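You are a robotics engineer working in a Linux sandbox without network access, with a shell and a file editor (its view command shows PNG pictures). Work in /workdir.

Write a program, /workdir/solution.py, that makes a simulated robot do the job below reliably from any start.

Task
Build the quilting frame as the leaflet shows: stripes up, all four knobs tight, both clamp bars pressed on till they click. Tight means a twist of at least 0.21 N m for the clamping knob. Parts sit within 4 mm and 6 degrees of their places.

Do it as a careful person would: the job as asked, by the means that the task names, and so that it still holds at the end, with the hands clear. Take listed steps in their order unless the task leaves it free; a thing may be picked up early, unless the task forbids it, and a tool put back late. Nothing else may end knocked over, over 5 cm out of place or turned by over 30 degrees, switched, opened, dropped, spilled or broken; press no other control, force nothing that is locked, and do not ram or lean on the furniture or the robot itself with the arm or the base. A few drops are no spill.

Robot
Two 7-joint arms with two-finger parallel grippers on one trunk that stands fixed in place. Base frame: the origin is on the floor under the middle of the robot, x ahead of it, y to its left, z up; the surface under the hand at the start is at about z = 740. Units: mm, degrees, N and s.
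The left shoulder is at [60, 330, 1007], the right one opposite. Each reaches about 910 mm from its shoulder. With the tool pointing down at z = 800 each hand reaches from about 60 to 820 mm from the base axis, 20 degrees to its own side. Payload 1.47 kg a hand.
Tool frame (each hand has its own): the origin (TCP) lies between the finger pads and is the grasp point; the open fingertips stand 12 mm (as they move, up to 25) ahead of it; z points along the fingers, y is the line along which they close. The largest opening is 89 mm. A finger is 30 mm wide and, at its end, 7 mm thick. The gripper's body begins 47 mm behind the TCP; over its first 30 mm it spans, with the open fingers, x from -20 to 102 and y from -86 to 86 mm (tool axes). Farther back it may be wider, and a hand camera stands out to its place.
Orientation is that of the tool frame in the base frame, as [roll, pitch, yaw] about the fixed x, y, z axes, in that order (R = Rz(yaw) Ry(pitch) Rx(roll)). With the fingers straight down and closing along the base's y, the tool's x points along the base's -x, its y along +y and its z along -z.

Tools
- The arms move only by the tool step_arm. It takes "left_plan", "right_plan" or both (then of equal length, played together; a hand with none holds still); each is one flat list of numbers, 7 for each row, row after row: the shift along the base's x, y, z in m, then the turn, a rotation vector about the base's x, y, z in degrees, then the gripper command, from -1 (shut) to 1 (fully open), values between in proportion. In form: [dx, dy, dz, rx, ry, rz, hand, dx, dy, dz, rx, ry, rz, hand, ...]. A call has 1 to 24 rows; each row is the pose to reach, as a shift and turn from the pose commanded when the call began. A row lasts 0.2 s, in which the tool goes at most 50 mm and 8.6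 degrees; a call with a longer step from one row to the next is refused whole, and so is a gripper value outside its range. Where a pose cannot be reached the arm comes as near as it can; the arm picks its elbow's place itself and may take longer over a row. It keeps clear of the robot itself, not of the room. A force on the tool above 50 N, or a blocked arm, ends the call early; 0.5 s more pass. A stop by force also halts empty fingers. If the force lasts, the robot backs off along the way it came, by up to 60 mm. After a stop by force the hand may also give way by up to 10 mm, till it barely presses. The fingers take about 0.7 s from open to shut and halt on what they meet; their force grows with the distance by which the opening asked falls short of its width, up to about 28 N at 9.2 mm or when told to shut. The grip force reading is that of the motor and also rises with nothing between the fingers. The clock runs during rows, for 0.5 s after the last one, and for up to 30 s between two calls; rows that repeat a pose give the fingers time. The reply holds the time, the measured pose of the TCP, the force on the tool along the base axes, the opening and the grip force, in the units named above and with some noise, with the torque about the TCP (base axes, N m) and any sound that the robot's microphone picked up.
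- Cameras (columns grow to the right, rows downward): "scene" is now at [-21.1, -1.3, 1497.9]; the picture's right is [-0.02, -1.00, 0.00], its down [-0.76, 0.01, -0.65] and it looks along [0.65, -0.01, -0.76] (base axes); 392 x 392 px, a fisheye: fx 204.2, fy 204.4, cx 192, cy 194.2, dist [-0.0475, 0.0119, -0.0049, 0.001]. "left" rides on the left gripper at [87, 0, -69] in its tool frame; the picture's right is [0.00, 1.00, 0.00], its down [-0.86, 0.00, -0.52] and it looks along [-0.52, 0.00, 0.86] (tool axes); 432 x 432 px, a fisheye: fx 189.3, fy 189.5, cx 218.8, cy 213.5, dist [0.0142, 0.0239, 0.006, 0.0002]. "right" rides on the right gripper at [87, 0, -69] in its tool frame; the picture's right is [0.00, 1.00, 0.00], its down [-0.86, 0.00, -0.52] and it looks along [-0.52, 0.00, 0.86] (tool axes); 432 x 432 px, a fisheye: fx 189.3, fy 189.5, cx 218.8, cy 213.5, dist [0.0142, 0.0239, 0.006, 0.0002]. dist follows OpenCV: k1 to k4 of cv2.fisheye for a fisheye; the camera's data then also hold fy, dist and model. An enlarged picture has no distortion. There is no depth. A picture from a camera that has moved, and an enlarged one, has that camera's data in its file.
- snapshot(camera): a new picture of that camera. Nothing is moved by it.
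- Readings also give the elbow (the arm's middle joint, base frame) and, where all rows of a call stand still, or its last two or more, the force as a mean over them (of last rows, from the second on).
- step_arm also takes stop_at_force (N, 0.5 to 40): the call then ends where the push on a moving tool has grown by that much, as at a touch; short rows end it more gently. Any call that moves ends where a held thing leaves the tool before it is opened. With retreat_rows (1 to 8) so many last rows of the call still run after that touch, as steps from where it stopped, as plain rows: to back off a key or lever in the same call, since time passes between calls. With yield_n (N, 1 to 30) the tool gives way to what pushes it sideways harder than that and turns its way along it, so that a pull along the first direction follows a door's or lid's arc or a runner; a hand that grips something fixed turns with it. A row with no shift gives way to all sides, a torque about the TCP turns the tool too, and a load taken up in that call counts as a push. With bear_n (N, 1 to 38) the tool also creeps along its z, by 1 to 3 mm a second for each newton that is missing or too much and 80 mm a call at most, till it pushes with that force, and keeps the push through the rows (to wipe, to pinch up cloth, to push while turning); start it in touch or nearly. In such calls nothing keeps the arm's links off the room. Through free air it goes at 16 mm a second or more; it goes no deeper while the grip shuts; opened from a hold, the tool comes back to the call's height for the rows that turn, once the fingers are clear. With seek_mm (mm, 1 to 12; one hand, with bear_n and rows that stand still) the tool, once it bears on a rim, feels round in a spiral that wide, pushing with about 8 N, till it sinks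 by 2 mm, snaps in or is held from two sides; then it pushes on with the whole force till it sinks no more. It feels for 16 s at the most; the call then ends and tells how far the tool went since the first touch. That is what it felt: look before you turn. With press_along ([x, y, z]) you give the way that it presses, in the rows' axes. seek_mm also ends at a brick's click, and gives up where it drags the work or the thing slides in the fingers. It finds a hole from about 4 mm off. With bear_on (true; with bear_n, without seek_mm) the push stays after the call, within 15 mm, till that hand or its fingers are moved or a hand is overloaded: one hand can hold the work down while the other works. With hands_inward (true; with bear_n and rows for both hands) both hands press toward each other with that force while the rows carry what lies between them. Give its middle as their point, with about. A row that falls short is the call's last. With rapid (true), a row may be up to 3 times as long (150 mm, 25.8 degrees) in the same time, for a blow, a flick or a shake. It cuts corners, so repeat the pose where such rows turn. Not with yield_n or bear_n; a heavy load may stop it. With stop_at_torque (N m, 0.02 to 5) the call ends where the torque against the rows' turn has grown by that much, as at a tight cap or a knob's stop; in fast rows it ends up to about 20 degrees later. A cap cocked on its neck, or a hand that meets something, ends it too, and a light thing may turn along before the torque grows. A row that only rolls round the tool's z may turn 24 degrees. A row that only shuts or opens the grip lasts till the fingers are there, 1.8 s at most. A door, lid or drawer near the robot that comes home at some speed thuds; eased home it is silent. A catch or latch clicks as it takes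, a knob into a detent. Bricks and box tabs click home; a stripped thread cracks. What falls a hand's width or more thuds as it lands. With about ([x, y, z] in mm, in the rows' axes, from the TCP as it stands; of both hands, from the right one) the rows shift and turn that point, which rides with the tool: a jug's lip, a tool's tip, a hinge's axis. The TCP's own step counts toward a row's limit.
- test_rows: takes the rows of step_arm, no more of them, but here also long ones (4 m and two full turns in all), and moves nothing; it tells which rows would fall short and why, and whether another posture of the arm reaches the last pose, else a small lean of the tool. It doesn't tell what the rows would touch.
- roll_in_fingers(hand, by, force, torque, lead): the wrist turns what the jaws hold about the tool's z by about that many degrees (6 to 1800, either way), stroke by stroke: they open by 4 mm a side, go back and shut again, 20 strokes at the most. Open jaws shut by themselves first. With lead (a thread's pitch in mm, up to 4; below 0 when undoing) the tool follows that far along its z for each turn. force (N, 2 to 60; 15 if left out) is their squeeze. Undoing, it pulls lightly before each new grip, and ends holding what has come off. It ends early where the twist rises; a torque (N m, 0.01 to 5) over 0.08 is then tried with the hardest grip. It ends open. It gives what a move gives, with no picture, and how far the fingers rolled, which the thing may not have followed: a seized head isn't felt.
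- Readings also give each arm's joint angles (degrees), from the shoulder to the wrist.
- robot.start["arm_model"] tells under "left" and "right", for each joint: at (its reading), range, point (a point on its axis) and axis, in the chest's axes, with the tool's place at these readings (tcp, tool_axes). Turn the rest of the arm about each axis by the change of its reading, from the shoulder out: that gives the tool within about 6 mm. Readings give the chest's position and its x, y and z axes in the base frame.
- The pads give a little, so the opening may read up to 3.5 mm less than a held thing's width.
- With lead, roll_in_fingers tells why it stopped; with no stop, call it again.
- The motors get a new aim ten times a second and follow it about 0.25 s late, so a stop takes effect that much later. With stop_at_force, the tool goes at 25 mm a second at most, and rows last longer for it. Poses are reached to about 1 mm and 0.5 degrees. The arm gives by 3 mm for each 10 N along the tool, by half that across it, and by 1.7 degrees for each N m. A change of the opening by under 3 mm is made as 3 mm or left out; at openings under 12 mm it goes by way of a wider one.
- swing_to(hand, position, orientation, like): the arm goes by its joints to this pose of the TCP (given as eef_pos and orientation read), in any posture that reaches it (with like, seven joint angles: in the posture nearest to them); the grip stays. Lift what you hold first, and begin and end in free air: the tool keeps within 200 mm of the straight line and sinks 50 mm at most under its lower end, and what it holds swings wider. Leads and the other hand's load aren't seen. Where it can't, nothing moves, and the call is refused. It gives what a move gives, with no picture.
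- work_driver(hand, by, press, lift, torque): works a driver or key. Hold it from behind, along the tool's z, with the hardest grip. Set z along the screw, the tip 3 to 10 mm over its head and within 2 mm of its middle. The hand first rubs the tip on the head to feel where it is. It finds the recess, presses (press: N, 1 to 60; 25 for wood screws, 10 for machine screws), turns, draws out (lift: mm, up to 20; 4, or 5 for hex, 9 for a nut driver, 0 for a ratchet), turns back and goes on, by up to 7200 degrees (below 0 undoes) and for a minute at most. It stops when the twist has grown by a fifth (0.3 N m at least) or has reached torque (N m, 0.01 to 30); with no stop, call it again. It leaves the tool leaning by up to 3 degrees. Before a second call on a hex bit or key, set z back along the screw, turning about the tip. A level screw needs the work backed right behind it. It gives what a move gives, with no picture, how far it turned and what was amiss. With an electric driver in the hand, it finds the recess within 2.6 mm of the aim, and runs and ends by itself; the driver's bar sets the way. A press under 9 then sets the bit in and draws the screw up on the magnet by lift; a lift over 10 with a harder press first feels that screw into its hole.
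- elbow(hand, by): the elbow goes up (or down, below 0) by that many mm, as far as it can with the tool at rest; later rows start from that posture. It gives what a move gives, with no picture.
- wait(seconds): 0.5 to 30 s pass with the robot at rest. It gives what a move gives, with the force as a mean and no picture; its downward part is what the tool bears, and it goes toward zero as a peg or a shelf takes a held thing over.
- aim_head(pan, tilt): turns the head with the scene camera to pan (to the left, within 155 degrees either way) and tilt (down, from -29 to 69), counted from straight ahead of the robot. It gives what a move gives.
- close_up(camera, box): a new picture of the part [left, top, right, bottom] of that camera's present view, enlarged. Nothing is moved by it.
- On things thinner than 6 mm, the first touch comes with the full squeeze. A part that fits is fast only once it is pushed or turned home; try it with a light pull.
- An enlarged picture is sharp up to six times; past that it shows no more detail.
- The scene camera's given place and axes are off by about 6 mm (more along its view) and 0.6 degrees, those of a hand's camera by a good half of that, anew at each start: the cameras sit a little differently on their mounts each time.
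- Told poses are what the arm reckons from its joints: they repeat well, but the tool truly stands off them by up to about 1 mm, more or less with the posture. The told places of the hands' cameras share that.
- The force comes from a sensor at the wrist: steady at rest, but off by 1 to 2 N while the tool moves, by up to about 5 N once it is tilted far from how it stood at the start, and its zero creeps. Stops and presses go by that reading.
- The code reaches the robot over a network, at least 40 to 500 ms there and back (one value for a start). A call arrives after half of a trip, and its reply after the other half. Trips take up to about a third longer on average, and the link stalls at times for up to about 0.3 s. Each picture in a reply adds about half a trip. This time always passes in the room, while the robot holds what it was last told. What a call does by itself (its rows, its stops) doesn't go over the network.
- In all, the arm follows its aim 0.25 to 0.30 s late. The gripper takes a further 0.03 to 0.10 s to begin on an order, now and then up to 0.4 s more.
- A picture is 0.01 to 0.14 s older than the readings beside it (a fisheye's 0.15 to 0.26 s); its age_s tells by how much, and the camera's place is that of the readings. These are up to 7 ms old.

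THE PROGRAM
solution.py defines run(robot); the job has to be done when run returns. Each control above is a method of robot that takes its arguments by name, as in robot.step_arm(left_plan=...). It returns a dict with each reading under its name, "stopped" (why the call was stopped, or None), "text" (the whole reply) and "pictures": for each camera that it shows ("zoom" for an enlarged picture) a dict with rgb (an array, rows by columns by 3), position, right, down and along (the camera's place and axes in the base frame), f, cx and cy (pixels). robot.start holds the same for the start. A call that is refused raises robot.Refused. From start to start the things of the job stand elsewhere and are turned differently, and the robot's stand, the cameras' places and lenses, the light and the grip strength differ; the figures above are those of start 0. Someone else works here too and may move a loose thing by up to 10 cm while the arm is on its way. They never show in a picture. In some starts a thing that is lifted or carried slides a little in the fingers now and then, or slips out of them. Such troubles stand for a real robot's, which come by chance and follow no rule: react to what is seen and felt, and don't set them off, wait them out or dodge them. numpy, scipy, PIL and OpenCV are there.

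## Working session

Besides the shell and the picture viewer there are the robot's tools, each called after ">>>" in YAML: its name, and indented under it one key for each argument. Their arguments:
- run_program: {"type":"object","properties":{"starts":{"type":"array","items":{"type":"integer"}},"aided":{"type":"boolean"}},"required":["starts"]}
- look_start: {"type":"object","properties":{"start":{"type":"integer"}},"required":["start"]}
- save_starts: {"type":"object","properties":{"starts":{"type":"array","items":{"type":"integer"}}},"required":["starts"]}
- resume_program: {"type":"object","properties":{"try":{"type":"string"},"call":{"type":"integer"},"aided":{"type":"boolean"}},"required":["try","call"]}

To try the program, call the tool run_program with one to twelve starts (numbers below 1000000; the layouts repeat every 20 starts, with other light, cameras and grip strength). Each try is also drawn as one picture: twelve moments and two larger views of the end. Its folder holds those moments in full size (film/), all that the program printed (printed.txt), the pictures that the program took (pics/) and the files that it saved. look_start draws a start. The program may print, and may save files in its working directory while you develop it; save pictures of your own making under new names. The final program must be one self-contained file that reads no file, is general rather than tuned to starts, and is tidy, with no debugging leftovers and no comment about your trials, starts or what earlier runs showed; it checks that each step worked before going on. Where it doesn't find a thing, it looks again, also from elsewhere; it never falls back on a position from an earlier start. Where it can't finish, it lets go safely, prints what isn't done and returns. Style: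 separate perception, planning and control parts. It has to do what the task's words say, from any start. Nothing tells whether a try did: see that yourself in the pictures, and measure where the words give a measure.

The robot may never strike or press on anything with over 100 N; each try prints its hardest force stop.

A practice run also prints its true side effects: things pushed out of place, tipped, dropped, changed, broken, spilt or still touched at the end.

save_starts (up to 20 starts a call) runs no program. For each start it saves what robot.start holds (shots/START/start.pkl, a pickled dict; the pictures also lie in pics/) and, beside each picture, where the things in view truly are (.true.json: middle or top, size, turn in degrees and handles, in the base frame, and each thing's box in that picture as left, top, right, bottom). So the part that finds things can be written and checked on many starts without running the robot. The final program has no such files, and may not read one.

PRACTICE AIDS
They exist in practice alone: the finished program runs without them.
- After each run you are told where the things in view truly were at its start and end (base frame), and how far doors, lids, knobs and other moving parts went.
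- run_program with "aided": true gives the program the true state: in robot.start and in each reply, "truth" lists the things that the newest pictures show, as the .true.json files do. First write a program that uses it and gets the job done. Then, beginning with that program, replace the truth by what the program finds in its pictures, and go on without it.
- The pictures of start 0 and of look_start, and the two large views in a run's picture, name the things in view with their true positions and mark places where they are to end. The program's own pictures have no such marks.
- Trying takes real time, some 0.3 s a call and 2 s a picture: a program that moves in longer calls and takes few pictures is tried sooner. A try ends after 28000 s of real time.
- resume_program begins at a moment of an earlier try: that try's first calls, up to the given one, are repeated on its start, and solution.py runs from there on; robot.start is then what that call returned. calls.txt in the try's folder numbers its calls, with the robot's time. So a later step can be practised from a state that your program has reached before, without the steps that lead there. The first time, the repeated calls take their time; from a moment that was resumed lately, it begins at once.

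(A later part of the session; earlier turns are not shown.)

```bash
cd /workdir; ls; wc -l src/*.py; cat mk.sh; cat src/a_geometry.py
```

```text
__pycache__
brief.sh
dev
m0.png
m1.png
mk.sh
pics
runs
shots
solution.py
src
start0
tr.sh
truths.py
  344 src/a_geometry.py
  511 src/b_perception.py
  469 src/c_planning.py
  717 src/d_control.py
 2041 total
#!/bin/bash
cd /workdir; cat src/a_geometry.py src/b_perception.py src/c_planning.py src/d_control.py "$@" > solution.py; python3 -m py_compile solution.py && wc -l solution.py
"""Builds the quilting frame: four legs, two short rails, two long rails, four knobs, two clamp bars.

Lengths are in mm and angles in degrees. A pose is a 4 x 4 matrix, in the robot's base frame unless
its name says otherwise. The file has four parts: models, perception, planning and control.
"""
import itertools
from collections import Counter
from dataclasses import dataclass
from functools import lru_cache, partial

import cv2
import numpy as np
from scipy.optimize import least_squares
from scipy.spatial import KDTree
from scipy.spatial.transform import Rotation

# ======================================================================================
# Models: geometry, the parts, the hand
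# ======================================================================================

X, Y, Z = np.eye(3)
inverse = np.linalg.inv


def length(v):
    return np.linalg.norm(v, axis=-1)


def unit(v):
    return np.asarray(v, float) / np.maximum(length(v), 1e-12)[..., None]


def wrap(angle):
    return (angle + 180.0) % 360.0 - 180.0


def angle_between(a, b):
    return float(np.degrees(np.arccos(np.clip(unit(a) @ unit(b), -1, 1))))


def heading(v):
    return float(np.degrees(np.arctan2(v[1], v[0])))


def motion(step):
    """The pose (or poses) for a shift and a rotation vector, six numbers each."""
    step = np.asarray(step, float)
    result = np.zeros(step.shape[:-1] + (4, 4))
    result[..., :3, :3] = Rotation.from_rotvec(step[..., 3:], degrees=True).as_matrix()
    result[..., :3, 3] = step[..., :3]
    result[..., 3, 3] = 1
    return result


def step_of(pose):
    """The shift and the rotation vector of a pose."""
    return np.r_[pose[:3, 3], Rotation.from_matrix(pose[:3, :3]).as_rotvec(degrees=True)]


def shift(x, y, z):
    return motion([x, y, z, 0, 0, 0])


def turn(axis, angle):
    return motion(np.r_[0, 0, 0, unit(axis) * angle])


def placed(pose, position):
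    """The same orientation at another position."""
    result = np.array(pose)
    result[..., :3, 3] = position
    return result


def pose_from(position, axes):
    """The pose with these x, y and z axes, made exactly square."""
    pose = shift(*position)
    pose[:3, :3] = Rotation.from_matrix(np.transpose(axes)).as_matrix()
    return pose


def turn_onto(a, b):
    """The smallest rotation that brings direction a onto direction b."""
    axis = np.cross(a, b)
    if length(axis) < 1e-9:
        axis = np.cross(a, X if abs(unit(a)[0]) < 0.9 else Y)
    return turn(axis, angle_between(a, b))


def carry(pose, points):
    return np.asarray(points, float) @ pose[:3, :3].T + pose[:3, 3]


def tilt(pose):
    return angle_between(pose[:3, 2], Z)


PAINTS = WOOD, BROWN, MAROON, PURPLE, TEAL, STRIPES, GREY, DARK = range(8)


@dataclass
class Shape:
    """A union of convex solids, with samples along its edges and on its faces."""
    edges: np.ndarray   # point, tangent, the normals of the two faces that meet there, and the way to
    #                     the middle of the edge's rounding
    skin: np.ndarray    # point and normal
    paint: np.ndarray   # the paint at each skin sample
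    solids: list        # each as planes: outward normal and offset

    def __add__(self, other):
        return Shape(np.concatenate([self.edges, other.edges]), np.concatenate([self.skin, other.skin]),
                     np.concatenate([self.paint, other.paint]), self.solids + other.solids)

    def at(self, pose):
        edges, skin = self.edges @ pose[:3, :3].T, self.skin @ pose[:3, :3].T
        edges[:, 0] += pose[:3, 3]
        skin[:, 0] += pose[:3, 3]
        back = inverse(pose)
        return Shape(edges, skin, self.paint, [planes @ back for planes in self.solids])

    @property
    def points(self):
        return np.concatenate([self.edges[:, 0], self.skin[:, 0]])


NOTHING = Shape(np.zeros((0, 5, 3)), np.zeros((0, 2, 3)), np.zeros(0, int), [])


def union(shapes):
    return sum(shapes, NOTHING)


def along(a, b, spacing):
    """Evenly spread points between a and b."""
    count = max(1, int(round(length(b - a) / spacing)))
    return a + (b - a) * ((np.arange(count) + 0.5) / count)[:, None]


def samples(points, *vectors):
    return np.stack(np.broadcast_arrays(points, *vectors), 1)


def prism(outline, low, high, paint, spacing=4.0, rounding=0.0):
    """A convex counter-clockwise outline drawn out along z; its short edges are sampled more densely."""
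    corners = np.c_[outline, np.zeros(len(outline))]
    sides = np.roll(corners, -1, 0) - corners
    normals = unit(np.cross(sides, Z))
    edges, skin = [], []
    for corner, side, normal, before in zip(corners, sides, normals, np.roll(normals, 1, 0)):
        rim = along(corner, corner + side, np.sqrt(length(side) + 2))
        post = along(corner + low * Z, corner + high * Z, np.sqrt(high - low + 2))
        edges += [samples(rim + low * Z, unit(side), normal, -Z, rounding * (Z - normal)),
                  samples(rim + high * Z, unit(side), normal, Z, -rounding * (Z + normal)),
                  samples(post, Z, normal, before, -rounding * (normal + before) * (normal @ before < 0.5))]
        wall = along(corner, corner + side, 2 * spacing)[:, None] + along(low * Z, high * Z, 2 * spacing)
        skin.append(samples(wall.reshape(-1, 3), normal))
    planes = np.r_[np.c_[normals, -(normals * corners).sum(1)], [[0, 0, 1, -high], [0, 0, -1, low]]]
    near, size = corners.min(0), np.ptp(corners, axis=0)
    cap = (near + along(0 * X, size * X, 1.5 * spacing)[:, None] + along(0 * Y, size * Y, 1.5 * spacing)).reshape(-1, 3)
    cap = cap[depth(planes[:-2], cap) < -1]
    skin = np.concatenate(skin + [samples(cap + low * Z, -Z), samples(cap + high * Z, Z)])
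    return Shape(np.concatenate(edges), skin, np.full(len(skin), paint), [planes])


def depth(planes, points):
    """How far each point is outside a convex solid; negative inside."""
    return (points @ planes[:, :3].T + planes[:, 3]).max(-1)


def rectangle(dx, dy, x=0.0, y=0.0):
    return np.array([[-dx, -dy], [dx, -dy], [dx, dy], [-dx, dy]]) / 2 + [x, y]


def circle(diameter, x=0.0, y=0.0, count=16):
    angles = np.arange(count) * 2 * np.pi / count
    return np.c_[np.cos(angles), np.sin(angles)] * diameter / 2 / np.cos(np.pi / count) + [x, y]


def marked(shape, outline, height, paint, spacing=3.5):
    """The shape with a hole's mouth or a patch of paint on its face at that height."""
    patch = prism(outline, height, height, paint, spacing)
    normal = np.sign(height) * Z
    rim = patch.edges[(patch.edges[:, 3, 2] > 0.5)]
    rim[:, 2:4] = normal
    inside = patch.skin[patch.skin[:, 1] @ normal > 0.5]
    keep = depth(patch.solids[0], shape.skin[:, 0]) > 1
    return Shape(np.concatenate([shape.edges, rim]), np.concatenate([shape.skin[keep], inside]),
                 np.r_[shape.paint[keep], [paint] * len(inside)], shape.solids)


def rail_shape(size, hole):
    shape = prism(rectangle(size, 26), -6, 6, WOOD, 4, 0.3)
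    for x, height in itertools.product((-hole, hole), (-6, 6)):
        shape = marked(shape, circle(9.1, x), height, DARK)
    return shape


def long_rail_shape():
    shape = marked(rail_shape(280, 115), rectangle(170, 25.9), 6, STRIPES, 6)
    return marked(marked(shape, circle(8.6, -50), 6, DARK), circle(8.6, 50), 6, DARK)


def base_shape():
    shape = prism(rectangle(190, 280), -11, 11, BROWN, 10, 0.5)
    for x, y in itertools.product((-72, 72), (-115, 115)):
        shape = marked(shape, rectangle(20.8, 20.8, x, y), 11, DARK, 2.5)
    return shape


def knob_shape():
    head = prism(circle(29.6, count=28), -3.3, 8.5, PURPLE, 3, 0.9)
    boss = prism(circle(19.5, count=24), -8.5, -3.3, PURPLE, 4, 0.9)
    return marked(marked(head + boss, circle(8.5), 8.15, DARK), circle(8.5), -8.15, DARK)


BAR_BODY = prism(rectangle(164.5, 20), -6, 6, TEAL, 3.5, 1.5)
BAR_PEGS = union(prism(circle(4.5, x, count=10), -14, -6, GREY, 3, 0.5) for x in (-50, 50))


def leg_shape():
    return prism(rectangle(20, 20), -54, 21, WOOD, 4, 0.9) + prism(circle(7.9), 21, 55, GREY, 4, 0.6)


def rest_shape():
    ribs = [prism(rectangle(10, 40, x), 3, 14, WOOD, 5) for x in (-72, 72)]
    return prism(rectangle(160, 40), 0, 3, WOOD, 5) + union(ribs)


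def leaflet_shape():
    return prism(rectangle(297, 420, 148.5), -1, 1, GREY, 10).at(turn(Y, -63))


@dataclass(eq=False)
class Kind:
    """What is known of one kind of thing. Its z axis points up when it is in its place."""
    name: str
    shape: Shape
    count: int
    symmetry: int                           # it looks the same after so many degrees about its z
    lays: tuple = ((0, 0),)                 # roll and pitch of the ways in which it may lie
    grip_axes: tuple = ()                   # the axes along which the fingers can close on it
    holds: tuple = ((0, 0, 0),)             # points to grip it at, best first
    two_sided: bool = False                 # it is the same upside down


def points_along(*distances):
    return ((0, 0, 0),) + tuple((sign * x, 0, 0) for x in distances for sign in (1, -1))


MAT = Kind("mat", prism(rectangle(310, 820), -8, 0, MAROON, 25), 1, 180)
LEAFLET = Kind("leaflet", leaflet_shape(), 1, 360)
REST = Kind("bar rest", rest_shape(), 2, 180)
BASE = Kind("base", base_shape(), 1, 180)
LEG = Kind("leg", leg_shape(), 4, 90, ((0, 0), (0, 90)), (0, 1), ((0, 0, -8), (0, 0, 4)))
SHORT_RAIL = Kind("short rail", rail_shape(190, 72), 2, 180, ((0, 0), (90, 0)), (1, 2),
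                  points_along(20, 40, 60, 80), two_sided=True)
LONG_RAIL = Kind("long rail", long_rail_shape(), 2, 180, ((0, 0), (90, 0), (180, 0)), (1, 2),
                 points_along(25, 50, 75, 100, 120))
KNOB = Kind("knob", knob_shape(), 4, 0, ((0, 0), (0, 45), (0, 90), (0, 135), (0, 180)), (), ((0, 0, 2),))
BAR = Kind("clamp bar", BAR_BODY + BAR_PEGS, 2, 180, ((0, 0), (45, 0), (90, 0), (135, 0), (180, 0)), (1, 2),
           points_along(20, 70))
PARTS = LEG, SHORT_RAIL, LONG_RAIL, KNOB, BAR

TABLE_TOP = 740.0
MAT_TOP = TABLE_TOP + 8
CAMERA = np.array([87.0, 0.0, -69.0])       # the hand camera's place in the tool frame
WIDE_OPEN = 89.0
JOINT_MARGINS = 6, 6, 50, 6, 40, 6, 6       # how far planned moves keep from the ends of the joints


def fingertip(opening):
    """How far the fingertips stand ahead of the tool point."""
    return float(np.interp(opening, [30, 50, 73, 89], [25, 22.7, 18, 12]))


@lru_cache(maxsize=None)
def hand_shape(opening):
    """Fingers, palm, camera and wrist in the tool frame; the first six solids are the fingers."""
    gap, tip = opening / 2, fingertip(opening)
    knuckle = float(np.interp(opening, [0, 30, 55, 89], [55, 65, 75, 86]))
    outlines = [(rectangle(7, 12, gap + 3.5, tip - 6), 15), (rectangle(11.5, 28, gap + 5.75, tip - 26), 15),
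                ([[gap + 2, -60], [knuckle, -80], [knuckle, -47], [gap + 18, tip - 36], [gap + 2, tip - 38]], 16)]
    sideways = turn([1, 1, 1], 120)
    finger = union(prism(np.array(outline, float), -half, half, DARK, 2.5).at(sideways) for outline, half in outlines)
    body = [(rectangle(40, 104), -80, -47), (rectangle(74, 104), -155, -62), (rectangle(30, 70, -45), -125, -78),
            (rectangle(32, 34, 87), -105, -60), (rectangle(70, 44, 62), -140, -85), (circle(110, count=8), -300, -150)]
    return finger + finger.at(turn(Z, 180)) + union(prism(*solid, DARK, 6.5) for solid in body)


class Linkage:
    """An arm's joints, from the robot's own model of them."""

    def __init__(self, model, chest):
        self.zero = np.array(model["at"])
        self.limits = np.array(model["range"]) + np.outer(JOINT_MARGINS, [1, -1])
        self.points, self.axes = carry(chest, model["point"]), np.array(model["axis"]) @ chest[:3, :3].T
        self.tool = chest @ pose_from(model["tcp"], model["tool_axes"])

    def chain(self, angles):
        """The tool pose at these joint angles, and a point on each joint's axis with its direction."""
        def turned(poses, vectors):
            return (poses[:, :3, :3] @ vectors[..., None])[..., 0]

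        turns = motion(np.c_[0 * self.axes, self.axes * (angles - self.zero)[:, None]])
        turns = placed(turns, self.points - turned(turns, self.points))
        links = np.array(list(itertools.accumulate(turns, np.matmul)))
        return links[-1] @ self.tool, turned(links, self.points) + links[:, :3, 3], turned(links, self.axes)

    def track(self, angles, path, elbow_limit):
        """The joint angles after a path, on which they change as little as they can, as the robot's do.

        None if a pose is out of reach, a joint comes to its end, or the elbow's y falls below the limit.
        """
        tool, points, axes = self.chain(angles)
        elbow_limit = min(elbow_limit, points[3, 1] - 2)
        low, high = np.minimum(self.limits[:, 0], angles - 1), np.maximum(self.limits[:, 1], angles + 1)
        for goal in path:
            for _ in range(15):
                miss = np.r_[np.degrees((goal - tool)[:3, 3] / 1000), step_of(goal @ inverse(tool))[3:]]
                if length(miss) < 0.15:
                    break
                slopes = np.r_[np.cross(axes, tool[:3, 3] - points).T / 1000, axes.T]
                change = slopes.T @ np.linalg.solve(slopes @ slopes.T + 2e-5 * np.eye(6), miss)
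                angles = angles + change / max(abs(change).max() / 6, 1)
                tool, points, axes = self.chain(angles)
            if length(miss) > 0.3 or points[3, 1] < elbow_limit or any((angles < low) | (angles > high)):
                return None
        return angles


@dataclass(eq=False)
class Thing:
    kind: Kind
    pose: np.ndarray
    score: float = 0.0

    @property
    def shape(self):
        return self.kind.shape.at(self.pose)

    @property
    def position(self):
        return self.pose[:3, 3]
```

```bash
cd /workdir; cat src/c_planning.py
```

```text
# ======================================================================================
# Planning: the frame, free room, grasps and ways
# ======================================================================================

SIDES = {"left": 1, "right": -1}
DOWN = turn(Y, 180)                 # the tool pointing down, its camera toward the robot
WRIST_RANGE = 160.0                 # how far the last joint is turned either way
HALF_TABLE = 590.0                  # the hands stay this near to the middle of the mat
ELBOW_ROOM = 425.0                  # and the right elbow this near, as a wall runs along that end of the table
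LOOKING_OPENING = 50.0
SHOULDERS = {side: np.array([60, 330 * sign, 1007]) for side, sign in SIDES.items()}
COLUMNS = [prism(circle(160, x, y, 12), TABLE_TOP, z + 80, GREY, 60) for x, y, z in SHOULDERS.values()]


@dataclass(eq=False)
class Slot:
    """The place of one part, in the base's own axes."""
    kind: Kind
    seat: np.ndarray
    entry: float        # how far above its seat the part first meets its guide
    stop: float         # how far above its seat it comes to rest before it is screwed or pressed home
    guide: Shape        # what it goes into or onto
    filled: bool = False
    fast: bool = False  # its part has been screwed tight or has clicked

    @property
    def shape(self):
        return self.kind.shape.at(self.seat)

    def lies_on(self, other):
        mine, theirs = self.shape.points[:, :2], other.shape.points[:, :2]
        shared = np.minimum(mine.max(0), theirs.max(0)) - np.maximum(mine.min(0), theirs.min(0))
        return self.seat[2, 3] > other.seat[2, 3] and (shared > 0).all()


def frame_slots():
    """All places, in the order of the leaflet."""
    def legs(xs, ys):
        return union(LEG.shape.at(shift(x, y, 49)) for x in xs for y in ys)

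    xs, ys, lengthwise = (-72, 72), (-115, 115), turn(Z, 90)
    rails = {x: shift(x, 0, 88) @ lengthwise for x in xs}
    return ([Slot(LEG, shift(x, y, 49), 16, 0, BASE.shape) for x in xs for y in ys]
            + [Slot(SHORT_RAIL, shift(0, y, 76), 34, 0, legs(xs, [y])) for y in ys]
            + [Slot(LONG_RAIL, rails[x], 22, 0, legs([x], ys)) for x in xs]
            + [Slot(KNOB, shift(x, y, 102.5), 10, 7.5, legs([x], [y])) for x in xs for y in ys]
            + [Slot(BAR, shift(0, 0, 12) @ rails[x], 8, 2, LONG_RAIL.shape.at(rails[x])) for x in xs])


class Scene:
    """What is known of the table: the frame so far, the loose parts and the things around them."""

    def __init__(self, base):
        self.base, self.mat = base, Thing(MAT, placed(base.pose, [*base.position[:2], MAT_TOP]))
        self.slots, self.loose, self.props = frame_slots(), [], []

    def seat(self, slot):
        return self.base.pose @ slot.seat

    def open_slots(self, kind):
        return [slot for slot in self.slots if slot.kind is kind and not slot.filled]

    def frame(self):
        """The base with the parts fitted so far, in its own axes."""
        return BASE.shape + union(slot.shape for slot in self.slots if slot.filled)

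    def topmost(self):
        """The filled slots that no other fitted part lies on."""
        filled = [slot for slot in self.slots if slot.filled]
        return [slot for slot in filled if not any(other.lies_on(slot) for other in filled)]

    def things(self, but=None):
        fitted = [Thing(slot.kind, self.seat(slot)) for slot in self.slots if slot.filled]
        return [thing for thing in [self.base] + fitted + self.props + self.loose if thing is not but]

    def rise(self, slot, pose):
        """How far the highest end of a part is above its seat in the slot."""
        local = inverse(self.seat(slot)) @ pose
        ends = slot.kind.shape.points * [1, 1, 0]
        return carry(local, ends)[:, 2].max() if slot.kind is not KNOB else local[2, 3]

    def slot_around(self, part):
        """The open slot that a part has already entered, if any."""
        for slot in self.open_slots(part.kind):
            offset = part.position - self.seat(slot)[:3, 3]
            askew = abs(part.pose[:3, 0] @ self.seat(slot)[:3, 1]) if part.kind.symmetry == 180 else 0
            if length(offset[:2]) < 4 and offset[2] < slot.entry and tilt(part.pose) < 10 and askew < 0.05:
                return slot
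        return None


def cloud(points, margin):
    """Points, each with the room that it needs."""
    return np.c_[points, np.broadcast_to(margin, len(points))]


@lru_cache(maxsize=None)
def hand_cloud(opening, closed):
    """The hand as it closes from one opening to another; the fingertips may come nearest to things."""
    points = hand_shape(opening).points + (fingertip(closed) - fingertip(opening)) * Z
    return cloud(points, np.interp(fingertip(closed) - points[:, 2], [0, 6, 40, 80], [0.8, 2.5, 4, 7]))


class Room:
    """What the hand and its load have to keep clear of."""

    def __init__(self, scene, but=None):
        shapes = [thing.shape for thing in scene.things(but) + [scene.mat]] + COLUMNS
        self.solids = [shape.solids for shape in shapes]
        self.low, self.high = (np.array([end(shape.points, 0) for shape in shapes]) for end in (np.min, np.max))
        self.middle = scene.mat.position[1]

    def clear(self, pose, body, spare=0.0):
        points, margin = carry(pose, body[:, :3]), body[:, 3] + spare
        if (points[:, 2] - margin).min() < TABLE_TOP or abs(points[:, 1] - self.middle).max() > HALF_TABLE:
            return False
        most = margin.max()
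        near = (self.low < points.max(0) + most).all(1) & (self.high > points.min(0) - most).all(1)
        for index in np.flatnonzero(near):
            close = np.flatnonzero(points[:, 2] < self.high[index, 2] + most)
            close = close[((points[close] > self.low[index] - most) & (points[close] < self.high[index] + most)).all(1)]
            if any((depth(planes, points[close]) < margin[close]).any() for planes in self.solids[index]):
                return False
        return True

    def open_to(self, pose, body):
        """Whether the hand fits at a pose and can come to it from above."""
        return self.clear(pose, body) and all(self.clear(raised(backed(pose, 25), up), body) for up in (0, 35, 70))


def raised(pose, mm):
    return shift(0, 0, mm) @ pose


def backed(tool, mm):
    return tool @ shift(0, 0, -mm)


def lean(tool):
    return angle_between(tool[:3, 2], -Z)


def tool_pose(position, yaw, leaning=(0, 0, 0)):
    return motion(np.r_[position, leaning]) @ turn(Z, yaw) @ DOWN


def coordinates(tool):
    """A tool pose as position, lean from straight down (a rotation vector) and yaw."""
    leaning = turn_onto(-Z, tool[:3, 2])
    return np.r_[tool[:3, 3], step_of(leaning)[3:], heading(-(leaning.T @ tool)[:3, 0])]


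def line(start, end, mm=45.0):
    """Tool poses from one set of coordinates to another, one for each row, easing off at both ends."""
    change = end - start
    count = int(np.ceil(max(length(change[:3]) / mm, (length(change[3:6]) + abs(change[6])) / 8) - 1e-3))
    shares = np.r_[np.arange(0.5, count), count, count] / count if count else []
    return [tool_pose(point[:3], point[6], point[3:6]) for point in start + np.outer(shares, change)]


def straight(start, goal, mm=45.0):
    first, last = coordinates(start), coordinates(goal)
    last[6] = first[6] + wrap(last[6] - first[6])
    return line(first, last, mm)


def posture(side, tools):
    """About how far the wrist is from the shoulder, and the last joint's angle, at a tool pose (or poses)."""
    axis = tools[..., :3, 2]
    flange = tools[..., :3, 3] - 247 * axis - SHOULDERS[side]
    forearm = unit(flange * [1, 1, 0]) - 0.3 * Z
    outward = unit(forearm - axis * (forearm * axis).sum(-1, keepdims=True))
    angle = np.arctan2((outward * tools[..., :3, 1]).sum(-1), (outward * tools[..., :3, 0]).sum(-1))
    return length(flange - 76 * outward), SIDES[side] * np.degrees(angle)


def strain(side, tool):
    """How awkward a tool pose is for an arm; infinite out of reach."""
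    stretches = posture(side, np.array([tool, raised(tool, 40)]))[0]
    folded, stretched = stretches.min(), stretches.max()
    if folded < 178 or stretched > 640:
        return np.inf
    return (lean(tool) / 20) ** 2 + max(stretched - 560, 230 - folded, 0) / 25


def reach_cost(side, position):
    """How awkward a place is for an arm, with the tool leaning if need be."""
    axis = unit(np.cross(Z, position - SHOULDERS[side]))
    return min(40, *(strain(side, tool_pose(position + 30 * Z, 0, angle * axis)) for angle in (0, 35, -35)))


def wrist_cost(side, tool, wanted=0.0):
    angle = posture(side, tool)[1]
    return abs(angle - wanted) / 150 + max(abs(angle) - WRIST_RANGE + 15, 0) / 5


def routes(start, goal, body, room):
    """Ways up, across and down, as low as is clear: level or sloping, with the tool turning the short or the long way."""
    def at_least(point, height):
        return np.r_[point[:2], max(point[2], height), point[3:]]

    first, last = coordinates(start), coordinates(goal)
    short, (lower, higher) = wrap(last[6] - first[6]), sorted((first[2], last[2]))
    for lowest, angle in itertools.product((higher, lower + 30), (short, short - np.copysign(360, short))):
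        last[6] = first[6] + angle
        for height in np.arange(lowest, higher + 260, 20):
            leave, arrive = at_least(first, height), at_least(last, height)
            if all(room.clear(pose, body, 12) for pose in line(leave, arrive, 30)):
                yield line(first, leave) + line(leave, arrive) + line(arrive, last)
                break


def way_through(linkage, angles, start, stops, dip, body, room):
    """A path for an arm through these poses, or None; the last mm before each, the dip, run along the tool."""
    path = []
    for stop in stops:
        before = backed(stop, dip)
        for way in routes(start, before, body, room):
            way += [stop, stop, before] * (dip > 0)
            after = linkage.track(angles, way, room.middle - ELBOW_ROOM)
            if after is not None:
                break
        else:
            return None
        path, angles, start = path + way, after, before
    return path


def plain_stance(side, x, aside):
    """A tool pose high above the table, and the arm's joint angles there with the elbow straight up."""
    place = np.array([x, SIDES[side] * aside, 1080])
    yaw = outward_yaw(side, place)
    return tool_pose(place, yaw), np.array([SIDES[side] * wrap(180 - yaw), -23, 0, 121, 0, 82, 0])


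def home(side):
    return plain_stance(side, 400, 220)


def parking(scene, side):
    """The stance beside the mat in which an arm is out of the other's way."""
    return plain_stance(side, 350, np.clip(SIDES[side] * scene.mat.position[1] + 470, 400, 600))


def camera_at(position, yaw, leaning=(0, 0, 0)):
    """The tool pose that puts the hand's camera at a position."""
    return tool_pose(position, yaw, leaning) @ shift(*-CAMERA)


def outward_yaw(side, position):
    """The yaw at which the wrist is in the middle of its range."""
    return heading(position - SHOULDERS[side]) + 180


def look_pairs(scene, side, part, yaw):
    """Pairs of tool poses, side by side above a part, from which the camera sees it; the best first."""
    room, body = Room(scene), hand_cloud(LOOKING_OPENING, LOOKING_OPENING)
    points, others = part.shape.skin[:, 0], solids_of(scene.things(part))
    height = max(part.position[2] + 130, points[:, 2].max() + 90)
    outward = (part.position - SHOULDERS[side])[:2]
    middle = SHOULDERS[side][:2] + unit(outward) * np.clip(length(outward), 240, 620)

    def pose_and_cost(extra, aside):
        for up in range(0, 160, 20):
            tool = tool_pose([*middle, height + up], yaw + extra) @ shift(0, aside, 0)
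            if room.clear(tool, body, 14):
                hidden = blocked(carry(tool, CAMERA), points, others, -1).mean()
                return tool, strain(side, tool) + wrist_cost(side, tool) + 10 * hidden + up / 50
        return None, np.inf

    pairs = []
    for extra, dislike in ((0, 0), (180, 3), (90, 5), (-90, 5)):
        options = [pose_and_cost(extra, aside) for aside in (-100, -50, 0, 50, 100)]
        pairs += [(dislike + abs(index - 1) + first[1] + second[1], [first[0], second[0]])
                  for index, (first, second) in enumerate(zip(options, options[2:]))]
    return [pair for cost, pair in sorted(pairs, key=lambda pair: pair[0]) if cost < np.inf]


@dataclass
class Grasp:
    cost: float
    tool: np.ndarray
    width: int
    opening: int

    @property
    def body(self):
        return hand_cloud(self.opening, self.width)


def closing_lines(part):
    """Directions along which the fingers can close on a part, each with a cost."""
    axes = part.pose[:3, :3].T
    if part.kind is KNOB:
        if abs(axes[2, 2]) > 0.985:
            return [(turn(Z, yaw)[:3, 0], 0) for yaw in range(0, 180, 15)]
        across = unit(np.cross(axes[2], Z))
        return [(carry(turn(Z, yaw), across), cost) for yaw, cost in ((0, 0), (15, 25), (-15, 25), (90, 80))]
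    lines = []
    for axis in axes[list(part.kind.grip_axes)]:
        slant = abs(90 - angle_between(axis, Z))
        lines += [(axis, 0)] * (slant < 50) + [(unit(axis * [1, 1, 0]), slant / 5)] * (3 < slant < 55)
    return lines


def grasps(side, part):
    """Ways to take a part, the best first; those that leave the tool upright once the part is are liked."""
    found, points = [], part.shape.points
    for closing, cost in closing_lines(part):
        steepest = unit(closing * closing[2] - Z)
        square = angle_between(np.cross(closing, steepest), part.pose[:3, 2]) - 90
        pitches = {0, -15, 15, -30, 30, -45, 45, -55, 55, round(square) * (abs(square) < 25)}
        for pitch, sign in itertools.product(sorted(pitches), (1, -1)):
            tool, axis = np.eye(4), turn(closing, pitch)[:3, :3] @ steepest
            tool[:3, :3] = np.c_[np.cross(sign * closing, axis), sign * closing, axis]
            askew = min(angle_between(axis, -part.pose[:3, 2]), 90 if part.kind.symmetry == 180 else 180)
            for rank, hold in enumerate(carry(part.pose, part.kind.holds)):
                width = int(round(np.ptp(points[length(points - hold) < 19] @ closing)))
                at_hold = backed(placed(tool, hold), fingertip(width))
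                price = (cost + rank * (1 + rank / 6) + strain(side, at_hold) + wrist_cost(side, at_hold)
                         + (askew / 20) ** 2 + min(askew, 20) / 5)
                found += [Grasp(price + shallow + narrow, backed(at_hold, -bite), width, width + 2 * gap)
                          for bite, shallow in ((4.5, 0), (2.5, 1.5), (0.5, 4))
                          for gap, narrow in ((9, 0), (5, 1.2), (3, 6))]
    return sorted((grasp for grasp in found if grasp.cost < np.inf), key=lambda grasp: grasp.cost)


@dataclass
class Release:
    """Where the tool lets a part go: in a slot, or on a spot from which to take it again."""
    cost: float
    tool: np.ndarray
    opening: int
    slot: Slot | None = None


def roomy_opening(room, tool, width):
    """The widest useful opening for which the hand has room at a pose, or None."""
    return next((width + 2 * gap for gap in (9, 5) if room.open_to(tool, hand_cloud(width + 2 * gap, width))), None)


def insertions(scene, room, side, load, width, slot):
    """Ways to put a held part (its pose is in the tool frame) into its slot, the best first."""
    is_knob = load.kind is KNOB
    tools = [scene.seat(slot) @ turn(Z, yaw) @ inverse(load.pose) for yaw in range(0, 360, load.kind.symmetry or 15)]
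    if lean(tools[0]) > (10 if is_knob else 22) or length(load.position[:2]) > 56:
        return
    costs = [strain(side, raised(tool, slot.entry)) + wrist_cost(side, tool, SIDES[side] * 145 * is_knob) for tool in tools]
    for index in np.argsort(costs)[:18:3] if is_knob else np.argsort(costs):
        opening = costs[index] < np.inf and roomy_opening(room, raised(tools[index], 2), width)
        if opening:
            yield Release(costs[index], tools[index], opening, slot)


def free_spots(scene, part):
    """Spots of the mat that both arms reach, well away from other things and near to the part."""
    taken = np.concatenate([thing.shape.points for thing in scene.things(part)])
    distance = KDTree(taken[taken[:, 2] < 900, :2])
    spots = carry(scene.mat.pose, [[x, y, 0] for x in range(-125, 126, 25) for y in range(-375, 376, 25)])
    costs = [max(strain(side, tool_pose(spot + 30 * Z, 0)) for side in SIDES) + length(spot - part.position) / 150
             + max(75 - distance.query(spot[:2])[0], 0) / 5 for spot in spots]
    best = []
    for index in np.argsort(costs):
        if len(best) < 8 and all(length(spots[index] - other) > 60 for other, _ in best):
            best.append((spots[index], costs[index]))
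    return best


def way_out(scene, part):
    """The short slide over the table that gives a hemmed-in part most room."""
    distance = KDTree(np.concatenate([thing.shape.points for thing in scene.things(part)]))

    def room_after(slide):
        inward = -length((part.position + slide - scene.mat.position) / [40, 100, np.inf])
        return inward + sum(min(distance.query(part.shape.points + share * slide)[0].min(), 25) for share in (0.3, 1))

    return max((35 * turn(Z, yaw)[:3, 0] for yaw in range(0, 360, 20)), key=room_after)


def trestles(scene, kind):
    """Places where a long part can lie across two fitted ones, with room for a finger under it."""
    if kind is BAR and not scene.open_slots(KNOB):
        return [scene.base.pose @ shift(0, y, 111) for y in (-115, 115)]
    if kind is LONG_RAIL and not scene.open_slots(SHORT_RAIL):
        return [scene.base.pose @ shift(x, 0, 82) @ turn(Z, 90) for x in (-40, 0, 40)]
    return []


def set_downs(scene, room, side, load, width, spots):
    """Ways to lay a held part down, as nearly upright as the hand has room for."""
    kind, body = load.kind, cloud(load.kind.shape.points, 9)
    upright = placed(inverse(load.pose), 0)
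    toward = np.cross(upright[:3, 2], -Z) if 1 < lean(upright) < 179 else X
    if kind.symmetry == 180 and lean(upright) > 120:
        toward = X * np.sign(toward[0] or 1)
    for remaining in np.arange(0, lean(upright) + 10, 10):
        attitude = turn(toward, remaining)
        if lean(attitude @ upright) > 95:
            continue
        heights = carry(attitude, body[:, :3])[:, 2]
        places = [(cost, shift(*spot - heights.min() * Z) @ turn(Z, yaw)) for spot, cost in spots for yaw in range(0, 360, 30)]
        places += [(0, trestle @ shift(0, 0, -heights[abs(body[:, 0]) > 60].min()) @ turn(Z, yaw))
                   for trestle in trestles(scene, kind) for yaw in (0, 180)]
        tools = np.array([place @ attitude @ inverse(load.pose) for _, place in places])
        fits = [(carry(tool, hand_cloud(width + 10, width)[::7, :3])[:, 2].min() > MAT_TOP) for tool in tools[[0, -1]]]
        if not any(fits):
            continue
        costs = [cost + strain(side, tool) + wrist_cost(side, tool) for (cost, _), tool in zip(places, tools)]
        count = 0
        for index in np.argsort(costs):
            tool = raised(tools[index], 1.5)
            opening = costs[index] < np.inf and count < 4 and roomy_opening(room, tool, width)
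            if opening and room.clear(raised(tool, 16) @ load.pose, body):
                count += 1
                yield Release(20 + remaining + costs[index], tool, opening)


def releases(scene, room, side, load, width, slot, spots):
    """Ways to get rid of a held part: into the slot if that can be done, else down for a new grip."""
    direct = insertions(scene, room, side, load, width, slot) if slot else ()
    return itertools.chain(direct, set_downs(scene, room, side, load, width, spots))


def plan_moves(scene, side, part, slot, count):
    """Some grasps that the hand has room for, each with a release; the best first."""
    room, spots, plans, tried = Room(scene, part), free_spots(scene, part), [], set()
    for grasp in grasps(side, part):
        key = tuple(np.round(grasp.tool[:3, :3], 2).ravel())
        if key in tried or not room.open_to(grasp.tool, grasp.body):
            continue
        tried.add(key)
        load = Thing(part.kind, inverse(grasp.tool) @ part.pose)
        options = releases(scene, room, side, load, grasp.width, slot, spots)
        plans += [(grasp, release) for release in itertools.islice(options, 2)]
        if len(tried) >= count:
            break
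    return sorted(plans, key=lambda plan: plan[0].cost + plan[1].cost)


def next_task(scene, kind, setbacks):
    """Which arm takes which loose part to which slot, so that the other parts of the kind go well too."""
    def option(part, slot):
        seat = scene.seat(slot)[:3, 3]
        return min((reach_cost(side, part.position) + reach_cost(side, seat) / 2 + length(seat - part.position) / 100
                    - SIDES[side] * (seat + part.position)[1] / 1000 + 8 * setbacks[part, side], side) for side in SIDES)

    def urgency(pair):
        part = pair[0]
        tries = sum(setbacks[part, side] for side in SIDES)
        return tries // 2, part.position[2] < 830, tilt(part.pose) < 25, option(*pair)

    parts, slots = [part for part in scene.loose if part.kind is kind], scene.open_slots(kind)
    pairings = [list(zip(parts, order)) for order in itertools.permutations(slots)]
    part, slot = min(min(pairings, key=lambda pairs: sum(option(*pair)[0] for pair in pairs)), key=urgency)
    return option(part, slot)[1], part, slot


def squared(hold, kind):
    """A part's pose in the tool frame once the pads have centred it and laid its nearest face flat."""
    if kind.grip_axes:
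        axes = hold[:3, list(kind.grip_axes)].T
        axis = axes[abs(axes[:, 1]).argmax()]
        if abs(axis[1]) > 0.93:
            pads = shift(0, 0, 18)
            hold = pads @ turn_onto(axis, Y * np.sign(axis[1])) @ inverse(pads) @ hold
    points = carry(hold, kind.shape.points)
    between = points[(abs(points[:, 0]) < 15) & (points[:, 2] < 25), 1]
    return shift(0, -(between.min() + between.max()) / 2, 0) @ hold if len(between) else hold
```

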